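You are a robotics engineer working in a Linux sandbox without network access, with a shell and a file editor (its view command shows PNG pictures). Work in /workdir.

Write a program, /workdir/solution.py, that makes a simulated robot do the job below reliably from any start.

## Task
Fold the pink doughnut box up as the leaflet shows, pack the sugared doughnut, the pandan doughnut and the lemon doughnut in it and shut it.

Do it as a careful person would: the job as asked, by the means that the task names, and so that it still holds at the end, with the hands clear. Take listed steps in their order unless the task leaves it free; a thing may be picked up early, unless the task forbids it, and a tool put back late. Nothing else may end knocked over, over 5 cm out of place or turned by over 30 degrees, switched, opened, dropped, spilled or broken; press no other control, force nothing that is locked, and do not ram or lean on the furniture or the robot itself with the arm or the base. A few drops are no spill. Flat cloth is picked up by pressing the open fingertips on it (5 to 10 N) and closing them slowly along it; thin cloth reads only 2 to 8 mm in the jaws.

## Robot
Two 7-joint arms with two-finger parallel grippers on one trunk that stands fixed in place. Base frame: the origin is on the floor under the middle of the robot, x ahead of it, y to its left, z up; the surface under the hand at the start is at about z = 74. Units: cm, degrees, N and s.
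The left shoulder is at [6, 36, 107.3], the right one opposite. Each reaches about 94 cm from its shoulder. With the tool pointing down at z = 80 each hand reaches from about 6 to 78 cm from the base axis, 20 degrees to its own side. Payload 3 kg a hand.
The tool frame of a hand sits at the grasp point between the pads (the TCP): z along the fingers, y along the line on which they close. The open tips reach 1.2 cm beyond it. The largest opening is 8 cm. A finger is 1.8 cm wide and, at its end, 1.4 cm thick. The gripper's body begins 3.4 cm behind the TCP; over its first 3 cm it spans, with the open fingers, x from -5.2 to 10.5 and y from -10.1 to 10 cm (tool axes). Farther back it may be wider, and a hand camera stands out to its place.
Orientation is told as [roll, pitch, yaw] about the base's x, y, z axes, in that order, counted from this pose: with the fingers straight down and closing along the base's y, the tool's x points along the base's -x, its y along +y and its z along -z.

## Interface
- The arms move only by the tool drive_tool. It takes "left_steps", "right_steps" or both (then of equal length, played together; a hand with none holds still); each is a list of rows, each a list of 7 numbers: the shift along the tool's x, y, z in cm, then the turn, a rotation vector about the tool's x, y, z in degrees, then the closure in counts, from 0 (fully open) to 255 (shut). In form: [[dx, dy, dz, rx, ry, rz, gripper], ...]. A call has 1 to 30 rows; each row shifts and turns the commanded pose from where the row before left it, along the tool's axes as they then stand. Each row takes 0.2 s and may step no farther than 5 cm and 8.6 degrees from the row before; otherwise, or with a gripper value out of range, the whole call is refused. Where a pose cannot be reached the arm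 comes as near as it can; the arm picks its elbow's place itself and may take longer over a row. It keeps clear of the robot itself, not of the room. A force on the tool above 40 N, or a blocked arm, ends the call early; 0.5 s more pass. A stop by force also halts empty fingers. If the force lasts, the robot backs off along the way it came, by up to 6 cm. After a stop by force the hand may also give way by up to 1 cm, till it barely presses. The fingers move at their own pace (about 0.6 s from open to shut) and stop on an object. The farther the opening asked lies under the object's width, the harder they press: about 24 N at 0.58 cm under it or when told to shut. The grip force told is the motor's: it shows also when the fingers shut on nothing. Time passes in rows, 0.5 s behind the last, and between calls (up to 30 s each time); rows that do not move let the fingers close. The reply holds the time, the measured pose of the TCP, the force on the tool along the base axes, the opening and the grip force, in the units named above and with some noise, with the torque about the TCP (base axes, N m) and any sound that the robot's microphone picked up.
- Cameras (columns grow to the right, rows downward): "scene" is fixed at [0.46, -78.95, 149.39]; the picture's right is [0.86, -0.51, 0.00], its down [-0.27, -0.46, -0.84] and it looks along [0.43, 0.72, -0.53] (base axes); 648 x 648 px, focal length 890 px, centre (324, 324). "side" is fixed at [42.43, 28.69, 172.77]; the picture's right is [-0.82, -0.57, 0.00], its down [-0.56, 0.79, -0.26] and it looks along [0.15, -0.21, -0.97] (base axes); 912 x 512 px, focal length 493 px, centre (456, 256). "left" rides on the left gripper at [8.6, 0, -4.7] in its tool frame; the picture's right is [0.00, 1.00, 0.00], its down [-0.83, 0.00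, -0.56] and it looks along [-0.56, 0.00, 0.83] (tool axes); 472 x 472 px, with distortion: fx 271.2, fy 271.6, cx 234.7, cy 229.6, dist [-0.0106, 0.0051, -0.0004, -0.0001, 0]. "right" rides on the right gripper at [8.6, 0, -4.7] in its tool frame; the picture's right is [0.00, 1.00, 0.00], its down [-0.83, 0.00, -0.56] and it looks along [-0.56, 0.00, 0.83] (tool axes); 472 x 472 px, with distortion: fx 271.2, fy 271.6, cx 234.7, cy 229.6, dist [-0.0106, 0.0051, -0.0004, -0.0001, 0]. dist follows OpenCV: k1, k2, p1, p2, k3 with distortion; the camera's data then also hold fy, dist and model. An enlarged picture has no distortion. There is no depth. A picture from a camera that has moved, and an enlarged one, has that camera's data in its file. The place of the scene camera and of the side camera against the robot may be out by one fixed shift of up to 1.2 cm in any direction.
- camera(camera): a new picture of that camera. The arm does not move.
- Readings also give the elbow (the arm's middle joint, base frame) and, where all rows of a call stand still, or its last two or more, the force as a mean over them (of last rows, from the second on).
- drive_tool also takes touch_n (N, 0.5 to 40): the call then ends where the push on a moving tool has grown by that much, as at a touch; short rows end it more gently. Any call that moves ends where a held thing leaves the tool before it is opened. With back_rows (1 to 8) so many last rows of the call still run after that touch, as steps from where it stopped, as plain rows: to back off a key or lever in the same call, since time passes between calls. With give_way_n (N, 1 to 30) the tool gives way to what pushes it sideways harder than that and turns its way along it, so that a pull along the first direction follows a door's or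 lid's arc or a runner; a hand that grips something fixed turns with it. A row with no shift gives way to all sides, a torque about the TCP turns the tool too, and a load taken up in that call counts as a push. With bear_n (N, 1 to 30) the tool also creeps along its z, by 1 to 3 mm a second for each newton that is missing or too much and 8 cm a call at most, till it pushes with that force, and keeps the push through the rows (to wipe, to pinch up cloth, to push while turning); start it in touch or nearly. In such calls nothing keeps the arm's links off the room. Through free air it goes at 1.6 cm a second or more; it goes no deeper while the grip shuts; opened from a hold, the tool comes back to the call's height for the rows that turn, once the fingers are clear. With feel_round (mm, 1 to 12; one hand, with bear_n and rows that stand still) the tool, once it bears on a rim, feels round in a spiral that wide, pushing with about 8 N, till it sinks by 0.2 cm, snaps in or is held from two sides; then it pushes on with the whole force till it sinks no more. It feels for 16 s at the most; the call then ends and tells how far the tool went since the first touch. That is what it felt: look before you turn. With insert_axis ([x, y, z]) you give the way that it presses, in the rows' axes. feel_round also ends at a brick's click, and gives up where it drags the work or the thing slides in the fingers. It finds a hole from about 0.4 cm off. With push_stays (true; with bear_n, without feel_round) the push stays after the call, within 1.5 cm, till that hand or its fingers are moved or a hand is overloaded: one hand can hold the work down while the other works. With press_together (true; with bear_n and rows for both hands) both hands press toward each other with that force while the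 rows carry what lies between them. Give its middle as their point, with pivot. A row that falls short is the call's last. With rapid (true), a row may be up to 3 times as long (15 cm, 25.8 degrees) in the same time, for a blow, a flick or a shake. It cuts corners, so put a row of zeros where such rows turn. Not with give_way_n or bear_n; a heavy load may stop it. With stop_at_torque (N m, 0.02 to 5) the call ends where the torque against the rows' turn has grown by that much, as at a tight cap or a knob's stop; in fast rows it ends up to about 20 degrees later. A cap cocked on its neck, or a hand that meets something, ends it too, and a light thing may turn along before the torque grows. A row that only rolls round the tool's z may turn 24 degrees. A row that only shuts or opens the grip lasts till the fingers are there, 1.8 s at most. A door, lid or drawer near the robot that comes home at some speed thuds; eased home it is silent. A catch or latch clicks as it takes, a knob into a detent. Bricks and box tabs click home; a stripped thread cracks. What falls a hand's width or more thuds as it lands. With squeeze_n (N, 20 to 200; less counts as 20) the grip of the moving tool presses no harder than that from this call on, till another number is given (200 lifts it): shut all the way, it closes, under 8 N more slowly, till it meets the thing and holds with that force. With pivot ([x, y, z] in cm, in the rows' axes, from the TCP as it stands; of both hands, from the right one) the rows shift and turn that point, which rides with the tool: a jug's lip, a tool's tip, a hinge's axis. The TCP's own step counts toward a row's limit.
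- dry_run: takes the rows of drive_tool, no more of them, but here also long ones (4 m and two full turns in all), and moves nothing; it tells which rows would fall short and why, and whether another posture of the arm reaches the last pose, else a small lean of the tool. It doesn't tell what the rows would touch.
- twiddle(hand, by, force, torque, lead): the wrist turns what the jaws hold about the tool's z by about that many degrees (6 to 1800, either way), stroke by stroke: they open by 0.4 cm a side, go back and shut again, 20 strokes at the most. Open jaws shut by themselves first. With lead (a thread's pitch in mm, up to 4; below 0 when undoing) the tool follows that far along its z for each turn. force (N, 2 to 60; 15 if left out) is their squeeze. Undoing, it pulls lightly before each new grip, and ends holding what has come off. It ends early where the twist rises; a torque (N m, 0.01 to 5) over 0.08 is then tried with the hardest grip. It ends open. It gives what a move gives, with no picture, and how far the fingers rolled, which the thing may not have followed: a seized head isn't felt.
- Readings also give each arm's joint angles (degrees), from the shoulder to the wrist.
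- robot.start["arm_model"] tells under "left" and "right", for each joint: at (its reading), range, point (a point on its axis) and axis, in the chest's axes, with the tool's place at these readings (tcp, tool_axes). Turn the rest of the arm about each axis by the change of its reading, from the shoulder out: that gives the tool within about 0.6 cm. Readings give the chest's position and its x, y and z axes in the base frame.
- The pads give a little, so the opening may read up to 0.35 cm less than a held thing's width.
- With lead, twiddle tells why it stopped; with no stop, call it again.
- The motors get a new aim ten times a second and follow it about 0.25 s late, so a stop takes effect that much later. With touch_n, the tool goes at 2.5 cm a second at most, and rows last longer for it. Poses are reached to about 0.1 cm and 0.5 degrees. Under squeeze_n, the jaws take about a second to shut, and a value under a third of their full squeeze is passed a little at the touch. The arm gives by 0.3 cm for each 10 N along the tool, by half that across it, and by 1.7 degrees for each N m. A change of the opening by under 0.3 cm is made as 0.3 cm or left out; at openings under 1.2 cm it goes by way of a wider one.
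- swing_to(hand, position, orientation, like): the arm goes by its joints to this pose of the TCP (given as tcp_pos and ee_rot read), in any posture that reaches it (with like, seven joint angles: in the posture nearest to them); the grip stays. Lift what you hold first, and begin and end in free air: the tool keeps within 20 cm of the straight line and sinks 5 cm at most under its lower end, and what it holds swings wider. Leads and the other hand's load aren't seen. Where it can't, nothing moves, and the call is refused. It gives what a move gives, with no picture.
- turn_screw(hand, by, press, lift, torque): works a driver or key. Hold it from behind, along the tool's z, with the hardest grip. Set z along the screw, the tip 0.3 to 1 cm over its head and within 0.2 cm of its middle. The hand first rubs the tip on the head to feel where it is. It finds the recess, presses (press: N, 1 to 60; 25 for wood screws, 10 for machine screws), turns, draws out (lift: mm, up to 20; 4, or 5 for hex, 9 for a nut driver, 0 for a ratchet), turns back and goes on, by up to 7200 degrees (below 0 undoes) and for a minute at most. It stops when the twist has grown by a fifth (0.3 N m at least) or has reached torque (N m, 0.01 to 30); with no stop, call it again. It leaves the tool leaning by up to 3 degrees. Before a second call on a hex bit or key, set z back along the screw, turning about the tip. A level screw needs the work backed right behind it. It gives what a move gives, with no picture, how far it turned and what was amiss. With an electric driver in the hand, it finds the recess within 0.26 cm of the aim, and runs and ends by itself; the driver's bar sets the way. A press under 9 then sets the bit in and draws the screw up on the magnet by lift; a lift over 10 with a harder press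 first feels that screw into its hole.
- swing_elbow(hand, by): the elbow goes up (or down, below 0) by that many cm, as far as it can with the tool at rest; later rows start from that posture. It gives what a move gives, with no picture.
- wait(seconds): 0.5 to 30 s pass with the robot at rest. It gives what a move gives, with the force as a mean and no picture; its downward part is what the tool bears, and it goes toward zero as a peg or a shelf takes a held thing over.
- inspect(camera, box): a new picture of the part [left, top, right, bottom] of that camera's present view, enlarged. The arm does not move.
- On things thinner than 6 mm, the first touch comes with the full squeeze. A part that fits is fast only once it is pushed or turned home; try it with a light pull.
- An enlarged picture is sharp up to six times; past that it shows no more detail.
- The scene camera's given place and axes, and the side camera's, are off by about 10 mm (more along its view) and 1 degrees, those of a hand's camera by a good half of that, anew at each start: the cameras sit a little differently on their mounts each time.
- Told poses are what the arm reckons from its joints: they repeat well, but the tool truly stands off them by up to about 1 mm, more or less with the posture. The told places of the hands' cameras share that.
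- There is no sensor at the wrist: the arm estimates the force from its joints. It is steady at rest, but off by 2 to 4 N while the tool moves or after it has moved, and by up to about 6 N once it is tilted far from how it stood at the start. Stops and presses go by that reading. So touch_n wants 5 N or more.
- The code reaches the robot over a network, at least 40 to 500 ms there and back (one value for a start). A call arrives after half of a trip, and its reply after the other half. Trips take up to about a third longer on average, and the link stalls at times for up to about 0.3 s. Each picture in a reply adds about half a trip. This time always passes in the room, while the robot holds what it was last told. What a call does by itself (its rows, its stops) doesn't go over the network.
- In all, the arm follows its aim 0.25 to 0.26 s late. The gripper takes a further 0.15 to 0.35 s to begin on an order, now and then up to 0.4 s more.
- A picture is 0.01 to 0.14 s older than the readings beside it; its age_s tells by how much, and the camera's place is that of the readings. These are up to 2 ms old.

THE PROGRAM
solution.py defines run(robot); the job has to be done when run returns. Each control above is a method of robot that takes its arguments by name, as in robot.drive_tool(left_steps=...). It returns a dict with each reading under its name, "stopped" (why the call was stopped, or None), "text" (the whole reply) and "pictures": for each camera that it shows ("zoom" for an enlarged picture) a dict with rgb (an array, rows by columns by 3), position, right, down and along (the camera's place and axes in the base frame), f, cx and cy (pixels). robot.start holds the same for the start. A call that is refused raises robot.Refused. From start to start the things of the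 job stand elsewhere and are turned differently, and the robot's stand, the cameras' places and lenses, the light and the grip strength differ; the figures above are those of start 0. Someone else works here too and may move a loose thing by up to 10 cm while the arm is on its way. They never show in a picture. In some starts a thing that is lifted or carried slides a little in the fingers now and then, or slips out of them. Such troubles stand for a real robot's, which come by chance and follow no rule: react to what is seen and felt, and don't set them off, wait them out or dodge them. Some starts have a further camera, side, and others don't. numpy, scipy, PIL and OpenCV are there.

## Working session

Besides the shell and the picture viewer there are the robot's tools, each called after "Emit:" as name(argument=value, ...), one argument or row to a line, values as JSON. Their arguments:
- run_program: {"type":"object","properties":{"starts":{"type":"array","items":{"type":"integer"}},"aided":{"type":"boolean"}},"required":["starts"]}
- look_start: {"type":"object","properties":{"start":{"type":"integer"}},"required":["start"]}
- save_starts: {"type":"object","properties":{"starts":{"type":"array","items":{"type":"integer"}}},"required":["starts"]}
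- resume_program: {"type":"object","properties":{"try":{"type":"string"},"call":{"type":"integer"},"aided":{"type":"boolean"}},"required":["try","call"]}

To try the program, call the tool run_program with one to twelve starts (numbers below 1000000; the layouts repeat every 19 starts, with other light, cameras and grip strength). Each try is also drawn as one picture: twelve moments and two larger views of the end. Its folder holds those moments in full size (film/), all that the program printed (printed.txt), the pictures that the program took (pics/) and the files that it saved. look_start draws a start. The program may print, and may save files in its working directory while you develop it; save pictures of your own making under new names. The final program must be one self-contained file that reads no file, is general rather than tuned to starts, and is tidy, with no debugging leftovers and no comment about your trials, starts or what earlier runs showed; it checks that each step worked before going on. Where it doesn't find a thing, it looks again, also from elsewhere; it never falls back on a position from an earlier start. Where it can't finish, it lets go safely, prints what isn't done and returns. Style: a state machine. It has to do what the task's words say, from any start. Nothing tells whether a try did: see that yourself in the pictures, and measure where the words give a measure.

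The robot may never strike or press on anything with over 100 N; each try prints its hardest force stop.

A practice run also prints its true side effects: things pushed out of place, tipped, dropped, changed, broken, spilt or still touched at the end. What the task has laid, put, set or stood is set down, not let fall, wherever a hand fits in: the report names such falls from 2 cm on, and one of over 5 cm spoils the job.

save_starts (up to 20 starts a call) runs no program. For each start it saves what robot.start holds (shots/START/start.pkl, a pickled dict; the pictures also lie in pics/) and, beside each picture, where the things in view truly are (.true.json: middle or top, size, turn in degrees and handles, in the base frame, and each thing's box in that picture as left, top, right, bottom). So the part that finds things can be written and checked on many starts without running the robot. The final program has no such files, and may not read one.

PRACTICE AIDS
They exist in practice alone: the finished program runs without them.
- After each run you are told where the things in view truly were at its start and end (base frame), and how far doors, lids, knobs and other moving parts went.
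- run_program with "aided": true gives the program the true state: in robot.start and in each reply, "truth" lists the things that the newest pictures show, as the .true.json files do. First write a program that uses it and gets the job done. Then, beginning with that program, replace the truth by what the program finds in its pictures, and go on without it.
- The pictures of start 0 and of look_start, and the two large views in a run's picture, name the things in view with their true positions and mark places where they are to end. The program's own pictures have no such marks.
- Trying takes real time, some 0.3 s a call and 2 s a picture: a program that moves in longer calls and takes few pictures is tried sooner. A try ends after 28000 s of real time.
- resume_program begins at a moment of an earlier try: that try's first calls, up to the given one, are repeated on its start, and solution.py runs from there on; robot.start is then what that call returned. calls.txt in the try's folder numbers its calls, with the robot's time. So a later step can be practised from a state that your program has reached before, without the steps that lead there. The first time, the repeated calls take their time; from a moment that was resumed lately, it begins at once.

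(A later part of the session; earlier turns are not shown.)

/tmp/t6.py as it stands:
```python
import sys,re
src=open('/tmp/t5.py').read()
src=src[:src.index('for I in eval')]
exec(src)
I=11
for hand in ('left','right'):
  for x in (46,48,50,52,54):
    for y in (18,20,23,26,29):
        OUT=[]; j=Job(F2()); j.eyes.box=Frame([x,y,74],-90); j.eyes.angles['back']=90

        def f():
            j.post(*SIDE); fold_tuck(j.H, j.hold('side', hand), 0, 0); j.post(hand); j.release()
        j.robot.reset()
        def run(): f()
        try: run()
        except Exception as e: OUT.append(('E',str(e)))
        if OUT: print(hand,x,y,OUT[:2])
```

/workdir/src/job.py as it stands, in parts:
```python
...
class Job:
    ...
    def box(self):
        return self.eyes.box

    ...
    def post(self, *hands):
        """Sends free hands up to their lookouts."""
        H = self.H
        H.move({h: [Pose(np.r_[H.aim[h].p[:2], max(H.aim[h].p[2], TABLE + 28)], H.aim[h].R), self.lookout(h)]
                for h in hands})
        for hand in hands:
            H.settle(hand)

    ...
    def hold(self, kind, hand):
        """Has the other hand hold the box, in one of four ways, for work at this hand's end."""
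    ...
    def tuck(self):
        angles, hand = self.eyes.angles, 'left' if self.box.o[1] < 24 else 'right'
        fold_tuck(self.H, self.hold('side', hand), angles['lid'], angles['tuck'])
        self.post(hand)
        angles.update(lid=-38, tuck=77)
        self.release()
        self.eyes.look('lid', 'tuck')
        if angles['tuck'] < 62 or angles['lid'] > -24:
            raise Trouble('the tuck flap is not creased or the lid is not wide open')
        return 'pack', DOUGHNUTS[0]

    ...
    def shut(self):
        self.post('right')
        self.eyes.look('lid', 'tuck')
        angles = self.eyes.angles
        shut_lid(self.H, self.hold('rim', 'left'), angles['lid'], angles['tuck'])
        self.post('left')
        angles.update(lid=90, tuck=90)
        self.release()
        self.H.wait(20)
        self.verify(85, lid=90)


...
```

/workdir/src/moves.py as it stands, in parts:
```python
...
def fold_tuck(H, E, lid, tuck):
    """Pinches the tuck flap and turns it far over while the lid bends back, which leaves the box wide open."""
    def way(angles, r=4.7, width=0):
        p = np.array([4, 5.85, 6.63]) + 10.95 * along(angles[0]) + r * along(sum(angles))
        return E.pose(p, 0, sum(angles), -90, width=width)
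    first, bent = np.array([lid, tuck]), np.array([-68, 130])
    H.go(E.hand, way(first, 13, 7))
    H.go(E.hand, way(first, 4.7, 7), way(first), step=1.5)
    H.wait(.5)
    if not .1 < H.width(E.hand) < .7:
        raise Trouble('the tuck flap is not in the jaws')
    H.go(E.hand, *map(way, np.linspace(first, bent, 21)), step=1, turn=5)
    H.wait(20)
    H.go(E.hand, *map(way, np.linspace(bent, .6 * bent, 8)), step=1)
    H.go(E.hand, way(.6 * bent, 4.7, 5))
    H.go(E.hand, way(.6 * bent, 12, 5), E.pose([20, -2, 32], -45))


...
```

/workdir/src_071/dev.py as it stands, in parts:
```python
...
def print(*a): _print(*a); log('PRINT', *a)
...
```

```bash
cd /workdir; sed -i "s/for hand in ('left','right')/for hand in ('left',)/" /tmp/t6.py; sed -i 's/np.array(\[-68, 130\])/np.array([-73, 127])/' src/moves.py; python3 /tmp/t6.py 2>&1 | cut -c1-200; grep -h -E 'fold_tuck t' runs/068_start0/log.txt runs/068_start9/log.txt runs/071_start2/log.txt | cut -c1-170
```

```text
left 46 29 [('f/fold_tuck', 'L:r38 SHORT4.0 j6m0 jump44'), ('f/fold_tuck', 'L:r35 SHORT3.8 j6m0')]
left 48 26 [('f/fold_tuck', 'L:r41 SHORT4.8 j6m0'), ('f/fold_tuck', 'L:r36 SHORT4.7 j6m0')]
left 48 29 [('f/fold_tuck', 'L:r40 SHORT3.6 j6m0'), ('f/fold_tuck', 'L:r37 SHORT3.3 j6m0')]
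left 50 18 [('f/fold_tuck', 'L:r44 SHORT2.0 j6m0 jump36'), ('f/fold_tuck', 'L:r39 SHORT2.0 j6m0')]
left 50 20 [('f/fold_tuck', 'L:r44 SHORT2.1 j6m0'), ('f/fold_tuck', 'L:r39 SHORT2.3 j6m0')]
left 50 23 [('f/fold_tuck', 'L:r43 SHORT3.4 j6m0'), ('f/fold_tuck', 'L:r38 SHORT3.2 j6m0')]
left 50 26 [('f/fold_tuck', 'L:r43 SHORT4.5 j6m0'), ('f/fold_tuck', 'L:r38 SHORT4.6 j6m0')]
left 50 29 [('f/fold_tuck', 'L:r42 SHORT3.2 j6m0'), ('f/fold_tuck', 'L:r38 SHORT2.9 j6m0')]
left 52 18 [('f/fold_tuck', 'L:r46 SHORT1.4 j6m0'), ('f/fold_tuck', 'L:r41 SHORT1.5 j6m0')]
left 52 20 [('f/fold_tuck', 'L:r45 SHORT1.8 j6m0'), ('f/fold_tuck', 'L:r41 SHORT2.1 j6m0')]
left 52 23 [('f/fold_tuck', 'L:r45 SHORT2.2 j6m0'), ('f/fold_tuck', 'L:r40 SHORT2.6 j6m0')]
left 52 26 [('f/fold_tuck', 'L:r44 SHORT2.7 j6m0'), ('f/fold_tuck', 'L:r40 SHORT3.0 j6m0')]
left 52 29 [('f/fold_tuck', 'L:r44 SHORT3.3 j6m0'), ('f/fold_tuck', 'L:r40 SHORT3.4 j6m0')]
left 54 18 [('f/fold_tuck', 'L:r48 SHORT1.3 j6m0'), ('f/fold_tuck', 'L:r43 SHORT1.4 j6m0')]
left 54 20 [('f/fold_tuck', 'L:r47 SHORT1.5 j6m0'), ('f/fold_tuck', 'L:r42 SHORT1.7 j6m0')]
left 54 23 [('f/fold_tuck', 'L:r47 SHORT2.5 j6m0'), ('f/fold_tuck', 'L:r42 SHORT2.6 j6m0')]
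left 54 26 [('f/fold_tuck', 'L:r46 SHORT3.0 j6m0'), ('f/fold_tuck', 'L:r42 SHORT3.1 j6m0')]
left 54 29 [('f/fold_tuck', 'L:r46 SHORT2.9 j6m0'), ('f/fold_tuck', 'L:r42 SHORT3.0 j6m0')]
256 tuck/fold_tuck t753 L(-3.8,4.6,30.3)F(-0,1,-0)w7.0J(51,-8,-36,131,-7,53,-70) box(0.0,0.0,0.1)y0 
257 tuck/fold_tuck t756 L(-3.8,5.1,22.1)F(0,-3,-0)w0.3J(50,2,-37,135,1,40,-76) box(0.0,0.0,0.1)y0 
258 tuck/fold_tuck t757  box(0.0,0.0,0.1)y0 
259 tuck/fold_tuck t764 L(-3.8,12.0,13.0)F(0,3,5)w0.3J(0,20,13,133,-156,38,73) box(-0.1,-0.1,0.1)y0 lid=-66 tuck=130
260 tuck/fold_tuck t784  box(-0.0,-0.2,0.1)y0 
261 tuck/fold_tuck t787 L(-3.8,10.1,18.5)F(0,1,1)w0.3J(8,12,-4,131,-100,3,15) box(-0.0,-0.1,0.2)y0 back=90 lid=-42 tuck=78
262 tuck/fold_tuck t788 L(-3.8,10.1,18.4)F(2,-0,0)w5.0J(8,13,-4,131,-101,3,16) box(-0.0,-0.1,0.1)y0 lid=-39
263 tuck/fold_tuck t791 L(-19.7,-2.1,31.8)F(1,-2,0)w5.0J(19,-22,-23,142,-10,59,-41) box(-0.0,-0.1,0.1)y0 
311 tuck/fold_tuck t834 L(-3.9,4.0,30.4)F(2,1,1)w7.0J(39,-10,-24,134,-7,51,-70) box(0.0,0.0,0.1)y0 
312 tuck/fold_tuck t837 L(-4.0,4.6,22.2)F(0,-0,1)w0.3J(39,-1,-25,139,-3,38,-74) box(0.0,0.0,0.1)y0 
313 tuck/fold_tuck t838  box(0.0,0.0,0.2)y0 
314 tuck/fold_tuck t844 L(-4.0,11.9,13.1)F(-2,3,6)w0.3J(-2,19,15,134,-158,38,74) box(0.0,0.0,0.1)y0 lid=-65 tuck=129
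315 tuck/fold_tuck t865  box(-0.0,-0.1,0.1)y0 
316 tuck/fold_tuck t867 L(-4.0,10.1,18.5)F(0,1,1)w0.3J(6,12,-1,132,-105,2,18) box(-0.0,-0.1,0.2)y0 back=90 lid=-42 tuck=79
317 tuck/fold_tuck t868 L(-4.0,10.2,18.6)F(0,1,1)w5.0J(6,12,-1,132,-104,2,17) box(-0.0,-0.1,0.1)y0 lid=-38
318 tuck/fold_tuck t871 L(-19.9,-2.1,31.9)F(1,1,1)w5.0J(17,-23,-22,143,-9,59,-43) box(-0.0,-0.1,0.1)y0 
345 tuck/fold_tuck t926 L(-3.9,4.4,30.5)F(-2,-1,-0)w7.0J(23,-9,-9,133,-3,52,-74) box(0.0,0.0,0.1)y0 
346 tuck/fold_tuck t929 L(-4.0,4.9,22.3)F(-2,0,-1)w0.3J(23,-0,-10,138,-1,39,-76) box(0.0,0.0,0.2)y0 
347 tuck/fold_tuck t930  box(0.0,0.0,0.2)y0 
348 tuck/fold_tuck t935 L(-4.0,11.9,13.1)F(-0,3,4)w0.3J(19,18,-5,134,-160,35,81) box(0.0,0.0,0.1)y0 back=88 lid=-65 tuck=130
349 tuck/fold_tuck t956  box(-0.0,-0.1,0.1)y0 
350 tuck/fold_tuck t958 L(-4.0,10.1,18.6)F(-2,-2,-1)w0.3J(37,14,-34,130,-109,-4,27) box(-0.0,-0.1,0.2)y0 back=90 lid=-42 tuck=79
351 tuck/fold_tuck t960 L(-4.0,10.1,18.6)F(-2,-1,-1)w5.0J(38,14,-35,130,-108,-4,26) box(-0.0,-0.1,0.1)y0 lid=-39
352 tuck/fold_tuck t963 L(-19.9,-2.1,32.0)F(-1,2,-1)w5.0J(44,-31,-47,142,-25,63,-31) box(-0.0,-0.1,0.1)y0 
```

```bash
cd /workdir; python3 - <<'E'
p='src/job.py'; s=open(p).read()
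s=s.replace('''        angles, hand = self.eyes.angles, 'left' if self.box.o[1] < 24 else 'right'
        fold_tuck(self.H, self.hold('side', hand), angles['lid'], angles['tuck'])
        self.post(hand)
''','''        angles = self.eyes.angles
        fold_tuck(self.H, self.hold('side', 'left'), angles['lid'], angles['tuck'])
        self.post('left')
''')
open(p,'w').write(s)
E
cat clear.py; python3 - <<'E'
import pickle
S=pickle.load(open('/workdir/runs/071_start2/shots.pkl','rb'))
print(len(S)); 
from itertools import groupby
print([(k,len(list(g))) for k,g in groupby(s['tag'] for s in S)])
s=S[20]; print(s['cam']); print(s['known']['pink doughnut box']); print([ (k,v) for k,v in s['known'].items()][1:4]); print(list(s['known']))
E
ls runs/071_start2/pics | wc -l; ls runs/071_start2/pics | tail -5; nproc; free -g
```

```text
"""Offline clearance of a hand against the box's panels (box frame = base frame)."""
import numpy as np, cv2
def rot(axis, a):
    axis = np.array(axis, float); axis /= np.linalg.norm(axis)
    return cv2.Rodrigues(axis * np.radians(a))[0]
def mirror(P): return [(-x, y) for x, y in P]
EAR = [(10.5,11.95),(13.3,11.75),(15.75,10.35),(15.75,6.4),(15.35,6.0),(10.5,6.0)]
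WING = [(9.7,22.45),(15.3,20.45),(15.3,17.05),(14.3,15.6),(13.3,14.4),(12.3,13.4),(10.7,12.55),(9.7,12.4)]
R = lambda x0, x1, y0, y1: [(x0,y0),(x1,y0),(x1,y1),(x0,y1)]
P = {'base': (None, None, None, R(-10.82,10.82,-5.65,5.65)),
     'front': ('base', (0,-5.65), (-1,0), R(-10.5,10.5,-12.15,-5.65)),
     'back': ('base', (0,5.65), (1,0), R(-10.5,10.5,5.65,12.16)),
     'lid': ('back', (0,12.16), (1,0), R(-9.8,9.8,12.16,23.11)),
     'tuck': ('lid', (0,23.11), (1,0), [(-9.27,23.11),(9.27,23.11),(9.27,26.6),(8.57,28.3),(6.87,29),(-6.87,29),(-8.57,28.3),(-9.27,26.6)])}
for s, k in (('R', 1), ('L', -1)):
    m = (lambda Q: Q) if k > 0 else mirror
    P[s+'frontE'] = ('front', (k*10.5,0), (0,-k), m([(x,-y) for x, y in EAR]))
    P[s+'backE'] = ('back', (k*10.5,0), (0,-k), m(EAR))
    P[s+'outer'] = ('base', (k*10.82,0), (0,-k), m(R(10.82,17.34,-5.8,5.8)))
    P[s+'top'] = (s+'outer', (k*17.34,0), (0,-k), m(R(17.34,18,-5.4,5.4)))
    P[s+'inner'] = (s+'top', (k*18,0), (0,-k), m(R(18,24.4,-5.3,5.3)))
    P[s+'wing'] = ('lid', (k*9.7,0), (0,-k), m(WING))
def samples(poly, d=.3):
    poly = np.array(poly, np.float32); out = []
    for a, b in zip(poly, np.roll(poly, -1, 0)):
        n = int(np.linalg.norm(b - a) / d) + 1; out += [a + (b - a) * i / n for i in range(n)]
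    lo, hi = poly.min(0), poly.max(0)
    out += [(x, y) for x in np.arange(lo[0], hi[0], 2*d) for y in np.arange(lo[1], hi[1], 2*d) if cv2.pointPolygonTest(poly, (float(x), float(y)), False) > 0]
    return np.c_[np.array(out), np.full(len(out), .125)]
PTS = {n: samples(v[3]) for n, v in P.items()}
FOLDED = dict(front=90, back=90, **{s+n: 90 for s in 'RL' for n in ('frontE','backE','outer','top','inner')})
def place(ang):
    T = {}
    for n, (par, pt, ax, _) in P.items():
        if par is None: T[n] = (np.eye(3), np.zeros(3)); continue
        Q = rot([*ax, 0], ang.get(n, 0)); c = np.array([*pt, .125]); R0, t0 = T[par]
        T[n] = (R0 @ Q, R0 @ (c - Q @ c) + t0)
    return {n: PTS[n] @ T[n][0].T + T[n][1] for n in P}
def sbox(p, lo, hi):
    q = np.maximum(np.array(lo) - p, p - np.array(hi))
def parts(p, w):
    a = p.copy(); a[:, 1] = abs(a[:, 1]) - w / 2
    s = a.copy(); s[:, 1] -= np.interp(-s[:, 2], [.5, 2.2], [0, 1.22])
    b = p.copy(); b[:, 0] = abs(b[:, 0]) - np.interp(-b[:, 2], [3.4, 6], [2, 3.1])
    A, B = np.array([3, 0, -9.]), np.array([9.3, 0, -6.4]); t = np.clip((p - A) @ (B - A) / ((B - A) @ (B - A)), 0, 1)
    cyl = np.c_[np.hypot(p[:, 0], p[:, 1]), 0 * p[:, 0], p[:, 2]]
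    return {'tip': sbox(a, [-.88, 0, -.5], [.88, 1.38, 1.25]), 'finger': sbox(s, [-.88, 0, -3.4], [.88, 1.38, -.5]),
            'body': sbox(b, [-9, -10.2, -12.6], [0, 10.2, -3.4]), 'black': sbox(p, [-5.2, -1.6, -8.9], [-2.7, 1.6, -4.6]),
            'cam': np.linalg.norm(p - B, axis=1) - 2, 'stalk': np.linalg.norm(p - A - t[:, None] * (B - A), axis=1) - .6,
            'wrist': sbox(cyl, [-9, -9, -30], [5.5, 9, -12.6])}
TABLE = np.array([(x, y, 0) for x in np.arange(-45, 45, .7) for y in np.arange(-35, 35, .7)])
def clearance(pose, w, ang, limit=1.0, extra={}):
    out = []
    for n, Q in {**place(ang), 'table': TABLE, **extra}.items():
        for k, d in parts((Q - pose.p) @ pose.R, w).items():
            m = d.min() - (.125 if n in P else 0)
            if m < limit: out.append((round(float(m), 1), k, n))
    return ' '.join(f'{k}/{n}:{m}' for m, k, n in sorted(out))
83
[('survey', 6), ('raise_front/at_front/approach', 1), ('raise_front/verify/look', 2), ('front_wall/at_front/approach', 1), ('recover/look', 2), ('front_wall/at_front/approach', 1), ('front_wall/verify/look', 2), ('turn_blank/tow/hold', 3), ('turn_blank/tow/look', 2), ('back_wall/approach/look', 1), ('back_wall/verify/look', 2), ('square_blank/tow/hold', 3), ('square_blank/tow/look', 2), ('ears/hold/approach', 2), ('ears/hold/look', 1), ('ears/verify/look', 1), ('ears/hold/approach', 2), ('ears/hold/look', 1), ('ears/verify/look', 1), ('raise_flap/verify/look', 1), ('side_wall/verify/look', 2), ('raise_flap/hold/approach', 2), ('raise_flap/hold/look', 1), ('raise_flap/verify/look', 1), ('side_wall/verify/look', 2), ('wing/hold/approach', 2), ('wing/hold/look', 1), ('wing/verify/look', 1), ('wing/hold/approach', 2), ('wing/hold/look', 1), ('wing/verify/look', 1), ('tuck/look', 2), ('pack/seek/find_doughnuts',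 1), ('pack/take/find_doughnuts', 2), ('pack/put/look', 3), ('pack/put/find_doughnuts', 1), ('pack/seek/find_doughnuts', 1), ('pack/take/find_doughnuts', 2), ('pack/put/look', 3), ('pack/put/find_doughnuts', 1), ('pack/seek/find_doughnuts', 1), ('pack/take/find_doughnuts', 2), ('pack/put/look', 3), ('pack/put/find_doughnuts', 1), ('shut/look', 2), ('shut/hold/approach', 2), ('shut/hold/look', 1), ('shut/verify/look', 2)]
{'position': array([ 37.54,  45.43, 113.84]), 'right': array([ 1.0e+00,  9.0e-04, -1.8e-03]), 'down': array([ 0.0017, -0.8278,  0.561 ]), 'along': array([-0.0009, -0.561 , -0.8278]), 'f': 271.2, 'cx': 234.7, 'cy': 229.6, 'fy': 271.6, 'dist': array([-0.0106,  0.0051, -0.0004, -0.0001,  0.    ]), 'model': 'radial', 'age_s': 0.027}
{'name': 'pink doughnut box', 'centre': [37.5, 16.0, 74.2], 'size': [21.6, 11.3, 0.3], 'yaw': -45.0, 'tilt': 0, 'foot_top_z': [74.0, 74.3], 'call': 85}
[('sugared doughnut', {'name': 'sugared doughnut', 'centre': [49.7, -31.7, 76.3], 'size': [5.4, 5.2, 2.2], 'yaw': -33.0, 'tilt': 0, 'foot_top_z': [75.2, 77.4], 'call': 85}), ('pink doughnut box inside', {'name': 'pink doughnut box inside', 'top': [37.8, 16.3, 74.3], 'size': [17.2, 8.6], 'yaw': -45.0, 'call': 85}), ('pandan doughnut', {'name': 'pandan doughnut', 'centre': [54.5, -24.3, 76.3], 'size': [5.4, 5.2, 2.2], 'yaw': -33.0, 'tilt': 0, 'foot_top_z': [75.2, 77.4], 'call': 85})]
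['pink doughnut box', 'sugared doughnut', 'pink doughnut box inside', 'pandan doughnut', 'lemon doughnut', 'pink doughnut box back wall', 'pink doughnut box lid', 'pink doughnut box left back ear', 'pink doughnut box right back ear', 'pink doughnut box left lid wing', 'pink doughnut box left outer wall', 'pink doughnut box right lid wing', 'pink doughnut box right outer wall', 'pink doughnut box front wall', 'pink doughnut box tuck flap', 'pink doughnut box left wall top', 'pink doughnut box right front ear', 'pink doughnut box left inner wall', 'pink doughnut box right wall top', 'pink doughnut box left front ear', 'pink doughnut box right inner wall', 'serving board']
174
483_left.png
498_left.json
498_left.png
499_right.json
499_right.png
2
               total        used        free      shared  buff/cache   available
Mem:               3           0           3           0           0           3
Swap:              0           0           0
```

```bash
cd /workdir; ./build.sh core.py aided.py moves.py job.py dev.py
```

```text
(no output)
```

Emit:
run_program(
  starts=[23,26,30,46,1,21,31,35,3,18],
  aided=true,
)

```text
start 23: the program ran to its end; ended at 1076 s after 465 calls; force stops 1, the hardest at 40 N; side effects: none; picture: runs/072_start23/film.png
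truly, at the start (base frame, cm): pink doughnut box middle [41.5, 20.3, 74.1], turned -73.0 degrees; sugared doughnut middle [37.2, -8.0, 76.3], turned -122.0 degrees; pink doughnut box inside top [41.9, 20.4, 74.3], turned -73.0 degrees; pandan doughnut middle [44.7, -12.6, 76.3], turned -122.0 degrees; lemon doughnut middle [52.2, -17.3, 76.3], turned -122.0 degrees; pink doughnut box back wall middle [50.1, 22.9, 74.1], turned to -0.0 degrees (shut 90.0, open 0.0); pink doughnut box lid middle [58.4, 25.4, 74.1], turned to -0.0 degrees (shut 90.0, open 0.0); pink doughnut box left lid wing middle [54.9, 37.0, 74.1], turned to 0.0 degrees (shut 90.0, open 0.0); pink doughnut box left back ear middle [46.1, 35.3, 74.1], turned to 0.0 degrees (shut 90.0, open 0.0); pink doughnut box tuck flap middle [66.4, 27.8, 74.1], turned to -0.0 degrees (shut 90.0, open 0.0); pink doughnut box right lid wing middle [61.9, 13.8, 74.1], turned to 0.0 degrees (shut 90.0, open 0.0); pink doughnut box right back ear middle [53.7, 10.4, 74.1], turned to 0.0 degrees (shut 90.0, open 0.0); pink doughnut box left outer wall middle [37.4, 33.8, 74.1], turned to -0.0 degrees (shut 90.0, open 0.0); serving board middle [44.7, -12.6, 74.6], turned -122.0 degrees; pink doughnut box left wall top middle [36.4, 37.2, 74.1], turned to 0.0 degrees (shut 90.0, open 0.0); pink doughnut box right outer wall middle [45.6, 6.8, 74.1], turned to -0.0 degrees (shut 90.0, open 0.0)
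truly, at the end (base frame, cm): pink doughnut box middle [48.7, 20.1, 74.1], turned -90.0 degrees; sugared doughnut middle [50.3, 19.8, 75.4], turned -121.0 degrees; pandan doughnut middle [46.8, 24.2, 75.4], turned -121.0 degrees; lemon doughnut middle [46.8, 15.8, 75.4], turned -121.0 degrees; pink doughnut box right wall top middle [48.6, 9.6, 80.7], turned to 84.8 degrees (shut 90.0, open 0.0); pink doughnut box left wall top middle [48.7, 30.6, 80.6], turned to 91.5 degrees (shut 90.0, open 0.0); pink doughnut box left lid wing middle [48.8, 29.7, 78.0], turned to 92.4 degrees (shut 90.0, open 0.0); pink doughnut box right lid wing middle [48.8, 10.8, 78.1], turned to 101.0 degrees (shut 90.0, open 0.0); pink doughnut box left outer wall middle [48.7, 30.9, 77.4], turned to 89.6 degrees (shut 90.0, open 0.0); pink doughnut box right outer wall middle [48.6, 9.2, 77.4], turned to 89.6 degrees (shut 90.0, open 0.0); pink doughnut box right inner wall middle [48.6, 9.9, 77.5], turned to 94.8 degrees (shut 90.0, open 0.0); pink doughnut box left inner wall middle [48.7, 30.2, 77.4], turned to 87.8 degrees (shut 90.0, open 0.0); pink doughnut box left front ear middle [45.6, 30.6, 77.3], turned to 89.5 degrees (shut 90.0, open 0.0); pink doughnut box left back ear middle [51.8, 30.6, 77.2], turned to 89.5 degrees (shut 90.0, open 0.0); pink doughnut box lid middle [48.7, 20.1, 80.4], turned to 91.2 degrees (shut 90.0, open 0.0); serving board middle [44.7, -12.6, 74.6], turned -122.0 degrees
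truly, parts that move: pink doughnut box back wall turns from 90 (shut) to 0 (open) degrees: -0 at the start, -0 to 145.9 on the way, 91.1 at the end; pink doughnut box lid turns from 90 (shut) to 0 (open) degrees: -0 at the start, -74.2 to 91.2 on the way, 91.2 at the end; pink doughnut box left lid wing turns from 90 (shut) to 0 (open) degrees: 0 at the start, -0.2 to 159 on the way, 92.4 at the end; pink doughnut box left back ear turns from 90 (shut) to 0 (open) degrees: 0 at the start, -23.1 to 134.5 on the way, 89.5 at the end; pink doughnut box tuck flap turns from 90 (shut) to 0 (open) degrees: -0 at the start, -0 to 115.1 on the way, 88.4 at the end; pink doughnut box right lid wing turns from 90 (shut) to 0 (open) degrees: 0 at the start, 0 to 170.2 on the way, 101 at the end; pink doughnut box right back ear turns from 90 (shut) to 0 (open) degrees: 0 at the start, -23.1 to 139.7 on the way, 89.5 at the end; pink doughnut box left outer wall turns from 90 (shut) to 0 (open) degrees: -0 at the start, -0 to 90.2 on the way, 89.6 at the end
raise_front: the panel "front" stands at 1 degrees
The box is folded, packed and shut.

start 26: the program ran to its end; ended at 1138 s after 499 calls; force stops 1, the hardest at 40 N; side effects: none; picture: runs/072_start26/film.png
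truly, at the start (base frame, cm): pink doughnut box middle [53.9, 27.4, 74.1], turned -67.0 degrees; sugared doughnut middle [64.9, -3.0, 76.3], turned 83.0 degrees; pink doughnut box inside top [54.3, 27.5, 74.3], turned -67.0 degrees; pandan doughnut middle [56.1, -2.0, 76.3], turned 83.0 degrees; lemon doughnut middle [47.4, -0.9, 76.3], turned 83.0 degrees; pink doughnut box left outer wall middle [48.3, 40.3, 74.1], turned to -0.0 degrees (shut 90.0, open 0.0); pink doughnut box left wall top middle [46.9, 43.6, 74.1], turned to 0.0 degrees (shut 90.0, open 0.0); pink doughnut box left inner wall middle [45.5, 46.8, 74.1], turned to 0.0 degrees (shut 90.0, open 0.0); pink doughnut box left back ear middle [56.8, 42.8, 74.1], turned to 0.0 degrees (shut 90.0, open 0.0); pink doughnut box left front ear middle [40.7, 35.8, 74.1], turned to -0.0 degrees (shut 90.0, open 0.0); pink doughnut box left lid wing middle [65.3, 45.5, 74.1], turned to 0.0 degrees (shut 90.0, open 0.0); pink doughnut box back wall middle [62.1, 30.9, 74.1], turned to -0.0 degrees (shut 90.0, open 0.0); pink doughnut box front wall middle [45.7, 23.8, 74.1], turned to 0.0 degrees (shut 90.0, open 0.0); serving board middle [56.1, -2.0, 74.6], turned 83.0 degrees; pink doughnut box lid middle [70.1, 34.4, 74.1], turned to -0.0 degrees (shut 90.0, open 0.0); yellow t-shirt middle [77.0, -32.2, 77.6], its own corners (two of the hem, then the upper outer ends) [[85.0, -32.2, 74.2], [77.7, -33.3, 74.2], [72.3, -23.0, 74.1], [82.5, -40.5, 74.1]], the middle of its top edge [68.7, -30.9, 74.5], 19% lying open
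truly, at the end (base frame, cm): pink doughnut box middle [49.9, 22.4, 74.1], turned -89.0 degrees; sugared doughnut middle [51.5, 22.4, 75.4], turned 83.0 degrees; pink doughnut box inside top [50.3, 22.4, 74.3], turned -89.0 degrees; pandan doughnut middle [48.0, 26.6, 75.4], turned 67.0 degrees; lemon doughnut middle [48.1, 18.3, 75.4], turned 43.0 degrees; pink doughnut box left wall top middle [49.7, 32.9, 80.6], turned to 91.6 degrees (shut 90.0, open 0.0); pink doughnut box right wall top middle [50.2, 11.9, 80.7], turned to 80.6 degrees (shut 90.0, open 0.0); pink doughnut box left lid wing middle [49.8, 32.1, 78.0], turned to 90.4 degrees (shut 90.0, open 0.0); pink doughnut box right lid wing middle [50.2, 12.7, 78.0], turned to 90.8 degrees (shut 90.0, open 0.0); pink doughnut box left outer wall middle [49.7, 33.2, 77.4], turned to 89.6 degrees (shut 90.0, open 0.0); pink doughnut box right outer wall middle [50.2, 11.5, 77.4], turned to 89.6 degrees (shut 90.0, open 0.0); pink doughnut box right inner wall middle [50.1, 12.3, 77.6], turned to 98.7 degrees (shut 90.0, open 0.0); pink doughnut box left inner wall middle [49.7, 32.5, 77.4], turned to 87.8 degrees (shut 90.0, open 0.0); pink doughnut box left back ear middle [52.8, 33.0, 77.2], turned to 89.5 degrees (shut 90.0, open 0.0); pink doughnut box right front ear middle [47.0, 11.8, 77.3], turned to 89.5 degrees (shut 90.0, open 0.0); pink doughnut box left front ear middle [46.5, 32.8, 77.3], turned to 89.5 degrees (shut 90.0, open 0.0)
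truly, parts that move: pink doughnut box left outer wall turns from 90 (shut) to 0 (open) degrees: -0 at the start, -0 to 90.4 on the way, 89.6 at the end; pink doughnut box left wall top turns from 90 (shut) to 0 (open) degrees: 0 at the start, -0.1 to 99 on the way, 91.6 at the end; pink doughnut box left inner wall turns from 90 (shut) to 0 (open) degrees: 0 at the start, -0.1 to 110.3 on the way, 87.8 at the end; pink doughnut box left back ear turns from 90 (shut) to 0 (open) degrees: 0 at the start, -14.1 to 128.1 on the way, 89.5 at the end; pink doughnut box left front ear turns from 90 (shut) to 0 (open) degrees: -0 at the start, -17.9 to 153.7 on the way, 89.5 at the end; pink doughnut box left lid wing turns from 90 (shut) to 0 (open) degrees: 0 at the start, -1.5 to 151.4 on the way, 90.4 at the end; pink doughnut box back wall turns from 90 (shut) to 0 (open) degrees: -0 at the start, -0 to 142.8 on the way, 91.2 at the end; pink doughnut box front wall turns from 90 (shut) to 0 (open) degrees: 0 at the start, 0 to 144.2 on the way, 89.2 at the end
raise_front: the panel "front" stands at 0 degrees
The box is folded, packed and shut.

start 30: the program ran to its end; ended at 832 s after 341 calls; force stops 1, the hardest at 48 N; side effects: none; picture: runs/072_start30/film.png
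truly, at the start (base frame, cm): pink doughnut box middle [55.9, 30.4, 74.1], turned -14.0 degrees; sugared doughnut middle [64.5, 3.4, 76.3], turned 148.0 degrees; pink doughnut box inside top [56.0, 30.8, 74.3], turned -14.0 degrees; pandan doughnut middle [59.8, -4.0, 76.3], turned 148.0 degrees; lemon doughnut middle [55.1, -11.5, 76.3], turned 148.0 degrees; pink doughnut box left front ear middle [41.2, 25.0, 74.1], turned to -0.0 degrees (shut 90.0, open 0.0); pink doughnut box left outer wall middle [42.2, 33.8, 74.1], turned to -0.0 degrees (shut 90.0, open 0.0); serving board middle [59.8, -4.0, 74.6], turned 148.0 degrees; pink doughnut box front wall middle [53.8, 21.8, 74.1], turned to 0.0 degrees (shut 90.0, open 0.0); pink doughnut box left wall top middle [38.7, 34.7, 74.1], turned to -0.0 degrees (shut 90.0, open 0.0); pink doughnut box left inner wall middle [35.3, 35.5, 74.1], turned to -0.0 degrees (shut 90.0, open 0.0); pink doughnut box left back ear middle [45.4, 42.0, 74.1], turned to 0.0 degrees (shut 90.0, open 0.0); pink doughnut box back wall middle [58.0, 39.1, 74.1], turned to -0.0 degrees (shut 90.0, open 0.0); pink doughnut box left lid wing middle [48.4, 50.5, 74.1], turned to 0.0 degrees (shut 90.0, open 0.0); pink doughnut box right front ear middle [66.4, 18.8, 74.1], turned to -0.0 degrees (shut 90.0, open 0.0); pink doughnut box right outer wall middle [69.6, 27.0, 74.1], turned to -0.0 degrees (shut 90.0, open 0.0)
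truly, at the end (base frame, cm): pink doughnut box middle [50.1, 34.1, 74.1], turned -93.0 degrees; sugared doughnut middle [64.5, 3.4, 76.3], turned 148.0 degrees; pink doughnut box inside top [50.5, 34.0, 74.3], turned -93.0 degrees; pandan doughnut middle [59.8, -4.0, 76.3], turned 148.0 degrees; lemon doughnut middle [55.1, -11.5, 76.3], turned 148.0 degrees; pink doughnut box tuck flap middle [55.8, 33.7, 94.5], turned to 0.5 degrees (shut 90.0, open 0.0); pink doughnut box right lid wing middle [55.2, 21.6, 86.2], turned to 1.4 degrees (shut 90.0, open 0.0); pink doughnut box left lid wing middle [56.7, 45.8, 86.2], turned to -0.0 degrees (shut 90.0, open 0.0); pink doughnut box lid middle [56.0, 33.7, 86.1], turned to 4.1 degrees (shut 90.0, open 0.0); pink doughnut box left inner wall middle [50.8, 45.8, 80.7], turned to 66.4 degrees (shut 90.0, open 0.0); pink doughnut box left wall top middle [51.0, 48.9, 79.6], turned to 47.8 degrees (shut 90.0, open 0.0); pink doughnut box right back ear middle [52.8, 23.0, 77.4], turned to 81.1 degrees (shut 90.0, open 0.0); pink doughnut box right front ear middle [46.2, 23.8, 77.5], turned to 91.4 degrees (shut 90.0, open 0.0); pink doughnut box left outer wall middle [50.9, 46.9, 76.7], turned to 51.0 degrees (shut 90.0, open 0.0); pink doughnut box left front ear middle [47.3, 44.8, 77.5], turned to 87.8 degrees (shut 90.0, open 0.0); pink doughnut box left back ear middle [54.1, 44.6, 77.4], turned to 84.4 degrees (shut 90.0, open 0.0)
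truly, parts that move: pink doughnut box left front ear turns from 90 (shut) to 0 (open) degrees: -0 at the start, -13.3 to 152.8 on the way, 87.8 at the end; pink doughnut box left outer wall turns from 90 (shut) to 0 (open) degrees: -0 at the start, -0 to 90.3 on the way, 51 at the end; pink doughnut box front wall turns from 90 (shut) to 0 (open) degrees: 0 at the start, 0 to 142.6 on the way, 85.3 at the end; pink doughnut box left wall top turns from 90 (shut) to 0 (open) degrees: -0 at the start, -0 to 98.9 on the way, 47.8 at the end; pink doughnut box left inner wall turns from 90 (shut) to 0 (open) degrees: -0 at the start, -0.1 to 112 on the way, 66.4 at the end; pink doughnut box left back ear turns from 90 (shut) to 0 (open) degrees: 0 at the start, -23.9 to 136.4 on the way, 84.4 at the end; pink doughnut box back wall turns from 90 (shut) to 0 (open) degrees: -0 at the start, -0 to 146.2 on the way, 87.2 at the end; pink doughnut box left lid wing turns from 90 (shut) to 0 (open) degrees: 0 at the start, 0 to 0.2 on the way, -0 at the end
side_wall left: the panel "left top" stands at 69 degrees
side_wall left: the panel "left top" stands at 70 degrees
side_wall left: stopped in row 8 (left hand): the force on the tool passed its limit at 48 N (the readings are from after the stop); the commanded pose is now the measured one
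Not done: side_wall left and all that comes after it.

start 46: the program ran to its end; ended at 1125 s after 463 calls; force stops 3, the hardest at 40 N; side effects: none; picture: runs/072_start46/film.png
truly, at the start (base frame, cm): pink doughnut box middle [47.9, 19.5, 74.1], turned -115.0 degrees; sugared doughnut middle [36.5, -15.0, 76.3], turned -118.0 degrees; pink doughnut box inside top [48.2, 19.4, 74.3], turned -115.0 degrees; pandan doughnut middle [44.3, -19.1, 76.3], turned -118.0 degrees; lemon doughnut middle [52.1, -23.2, 76.3], turned -118.0 degrees; pink doughnut box front wall middle [39.8, 23.2, 74.1], turned to 0.0 degrees (shut 90.0, open 0.0); serving board middle [44.3, -19.1, 74.6], turned -118.0 degrees; pink doughnut box left outer wall middle [53.7, 32.4, 74.1], turned to -0.0 degrees (shut 90.0, open 0.0); pink doughnut box left front ear middle [45.3, 35.0, 74.1], turned to -0.0 degrees (shut 90.0, open 0.0); pink doughnut box back wall middle [56.0, 15.8, 74.1], turned to -0.0 degrees (shut 90.0, open 0.0); pink doughnut box left wall top middle [55.2, 35.6, 74.1], turned to 0.0 degrees (shut 90.0, open 0.0); pink doughnut box left back ear middle [61.2, 27.7, 74.1], turned to 0.0 degrees (shut 90.0, open 0.0); pink doughnut box left inner wall middle [56.7, 38.8, 74.1], turned to 0.0 degrees (shut 90.0, open 0.0); pink doughnut box right front ear middle [34.5, 11.4, 74.1], turned to -0.0 degrees (shut 90.0, open 0.0); pink doughnut box right outer wall middle [42.0, 6.7, 74.1], turned to -0.0 degrees (shut 90.0, open 0.0); pink doughnut box lid middle [63.9, 12.2, 74.1], turned to -0.0 degrees (shut 90.0, open 0.0)
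truly, at the end (base frame, cm): pink doughnut box middle [49.2, 21.1, 74.1], turned -86.0 degrees; sugared doughnut middle [50.7, 21.2, 75.4], turned -112.0 degrees; pink doughnut box inside top [49.6, 21.1, 74.3], turned -86.0 degrees; pandan doughnut middle [47.0, 25.1, 75.4], turned -110.0 degrees; lemon doughnut middle [47.6, 16.9, 75.4], turned -114.0 degrees; pink doughnut box left wall top middle [48.5, 31.6, 80.7], turned to 87.8 degrees (shut 90.0, open 0.0); pink doughnut box right wall top middle [50.0, 10.6, 80.7], turned to 83.8 degrees (shut 90.0, open 0.0); pink doughnut box left lid wing middle [48.6, 30.8, 78.0], turned to 89.1 degrees (shut 90.0, open 0.0); pink doughnut box left outer wall middle [48.4, 31.9, 77.4], turned to 89.6 degrees (shut 90.0, open 0.0); pink doughnut box left inner wall middle [48.5, 31.2, 77.5], turned to 91.6 degrees (shut 90.0, open 0.0); pink doughnut box right lid wing middle [50.0, 11.9, 78.1], turned to 101.0 degrees (shut 90.0, open 0.0); pink doughnut box left back ear middle [51.5, 31.8, 77.2], turned to 89.5 degrees (shut 90.0, open 0.0); pink doughnut box right outer wall middle [50.0, 10.3, 77.4], turned to 89.6 degrees (shut 90.0, open 0.0); pink doughnut box right inner wall middle [50.0, 11.0, 77.5], turned to 95.7 degrees (shut 90.0, open 0.0); pink doughnut box left front ear middle [45.3, 31.3, 77.3], turned to 89.5 degrees (shut 90.0, open 0.0); pink doughnut box right back ear middle [53.1, 10.8, 77.2], turned to 89.5 degrees (shut 90.0, open 0.0)
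truly, parts that move: pink doughnut box front wall turns from 90 (shut) to 0 (open) degrees: 0 at the start, 0 to 143 on the way, 89.2 at the end; pink doughnut box left outer wall turns from 90 (shut) to 0 (open) degrees: -0 at the start, -0 to 90.3 on the way, 89.6 at the end; pink doughnut box left front ear turns from 90 (shut) to 0 (open) degrees: -0 at the start, -18.4 to 153.1 on the way, 89.5 at the end; pink doughnut box back wall turns from 90 (shut) to 0 (open) degrees: -0 at the start, -0 to 145.8 on the way, 91.1 at the end; pink doughnut box left wall top turns from 90 (shut) to 0 (open) degrees: 0 at the start, 0 to 98.8 on the way, 87.8 at the end; pink doughnut box left back ear turns from 90 (shut) to 0 (open) degrees: 0 at the start, -22.8 to 134.4 on the way, 89.5 at the end; pink doughnut box left inner wall turns from 90 (shut) to 0 (open) degrees: 0 at the start, -0.1 to 109.6 on the way, 91.6 at the end; pink doughnut box right front ear turns from 90 (shut) to 0 (open) degrees: -0 at the start, -18.4 to 157.7 on the way, 89.6 at the end
pack pandan: the pandan doughnut has slipped out of the fingers
The box is folded, packed and shut.

start 1: the program ran to its end; ended at 130 s after 74 calls; force stops 0; side effects: none; picture: runs/072_start1/film.png
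truly, at the start (base frame, cm): pink doughnut box middle [45.2, 28.8, 74.1], turned -116.0 degrees; sugared doughnut middle [43.2, -13.2, 76.3], turned 177.0 degrees; pink doughnut box inside top [45.6, 28.6, 74.3], turned -116.0 degrees; pandan doughnut middle [42.6, -21.9, 76.3], turned 177.0 degrees; lemon doughnut middle [42.1, -30.7, 76.3], turned 177.0 degrees; serving board middle [42.6, -21.9, 74.6], turned 177.0 degrees; pink doughnut box left back ear middle [58.8, 36.7, 74.1], turned to 0.0 degrees (shut 90.0, open 0.0); pink doughnut box back wall middle [53.3, 24.9, 74.1], turned to -0.0 degrees (shut 90.0, open 0.0); pink doughnut box left outer wall middle [51.4, 41.5, 74.1], turned to -0.0 degrees (shut 90.0, open 0.0); pink doughnut box left lid wing middle [66.4, 32.0, 74.1], turned to 0.0 degrees (shut 90.0, open 0.0); pink doughnut box left wall top middle [52.9, 44.7, 74.1], turned to 0.0 degrees (shut 90.0, open 0.0); pink doughnut box lid middle [61.1, 21.1, 74.1], turned to -0.0 degrees (shut 90.0, open 0.0); yellow t-shirt middle [72.0, -42.1, 77.6], its own corners (two of the hem, then the upper outer ends) [[80.0, -42.2, 74.2], [72.8, -43.2, 74.2], [67.3, -32.9, 74.1], [77.5, -50.5, 74.1]], the middle of its top edge [63.7, -40.8, 74.5], 19% lying open; pink doughnut box left inner wall middle [54.5, 47.9, 74.1], turned to 0.0 degrees (shut 90.0, open 0.0); pink doughnut box left front ear middle [43.0, 44.3, 74.1], turned to -0.0 degrees (shut 90.0, open 0.0); pink doughnut box front wall middle [37.2, 32.6, 74.1], turned to 0.0 degrees (shut 90.0, open 0.0)
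truly, at the end (base frame, cm): pink doughnut box middle [45.9, 28.7, 74.1], turned -115.0 degrees; sugared doughnut middle [43.2, -13.2, 76.3], turned 177.0 degrees; pink doughnut box inside top [46.3, 28.5, 74.3], turned -115.0 degrees; pandan doughnut middle [42.6, -21.9, 76.3], turned 177.0 degrees; lemon doughnut middle [42.1, -30.7, 76.3], turned 177.0 degrees; pink doughnut box left front ear middle [43.9, 44.1, 75.5], turned to -0.0 degrees (shut 90.0, open 0.0); pink doughnut box left wall top middle [53.5, 44.7, 74.2], turned to -0.0 degrees (shut 90.0, open 0.0); pink doughnut box left inner wall middle [55.0, 47.9, 74.2], turned to -0.0 degrees (shut 90.0, open 0.0); pink doughnut box right back ear middle [48.3, 13.2, 74.2], turned to 0.1 degrees (shut 90.0, open 0.0); pink doughnut box left outer wall middle [52.0, 41.4, 74.2], turned to 0.0 degrees (shut 90.0, open 0.0); pink doughnut box right wall top middle [38.4, 12.7, 74.2], turned to -0.0 degrees (shut 90.0, open 0.0); pink doughnut box right inner wall middle [36.8, 9.6, 74.2], turned to -0.0 degrees (shut 90.0, open 0.0); pink doughnut box right outer wall middle [39.9, 16.0, 74.2], turned to 0.0 degrees (shut 90.0, open 0.0); pink doughnut box right lid wing middle [56.7, 10.2, 74.2], turned to 0.1 degrees (shut 90.0, open 0.0); pink doughnut box front wall middle [38.2, 32.4, 75.6], turned to 26.7 degrees (shut 90.0, open 0.0); pink doughnut box right front ear middle [32.7, 20.6, 75.5], turned to -0.0 degrees (shut 90.0, open 0.0)
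truly, parts that move: pink doughnut box left back ear turns from 90 (shut) to 0 (open) degrees: 0 at the start, 0 to 0.1 on the way, 0.1 at the end; pink doughnut box back wall turns from 90 (shut) to 0 (open) degrees: -0 at the start, -0 to -0 on the way, 0 at the end; pink doughnut box left outer wall turns from 90 (shut) to 0 (open) degrees: -0 at the start, -0 to -0 on the way, 0 at the end; pink doughnut box left lid wing turns from 90 (shut) to 0 (open) degrees: 0 at the start, 0 to 0.1 on the way, 0.1 at the end; pink doughnut box left wall top turns from 90 (shut) to 0 (open) degrees: 0 at the start, 0 to 0 on the way, -0 at the end; pink doughnut box lid turns from 90 (shut) to 0 (open) degrees: -0 at the start, -0 to -0 on the way, 0 at the end; pink doughnut box left inner wall turns from 90 (shut) to 0 (open) degrees: 0 at the start, 0 to 0 on the way, -0 at the end; pink doughnut box left front ear turns from 90 (shut) to 0 (open) degrees: -0 at the start, -0 to -0 on the way, -0 at the end
front_wall: a pose is out of reach
front_wall: a pose is out of reach
front_wall: a pose is out of reach
Not done: front_wall and all that comes after it.

start 21: the program ran to its end; ended at 914 s after 372 calls; force stops 4, the hardest at 52 N; side effects: none; picture: runs/072_start21/film.png
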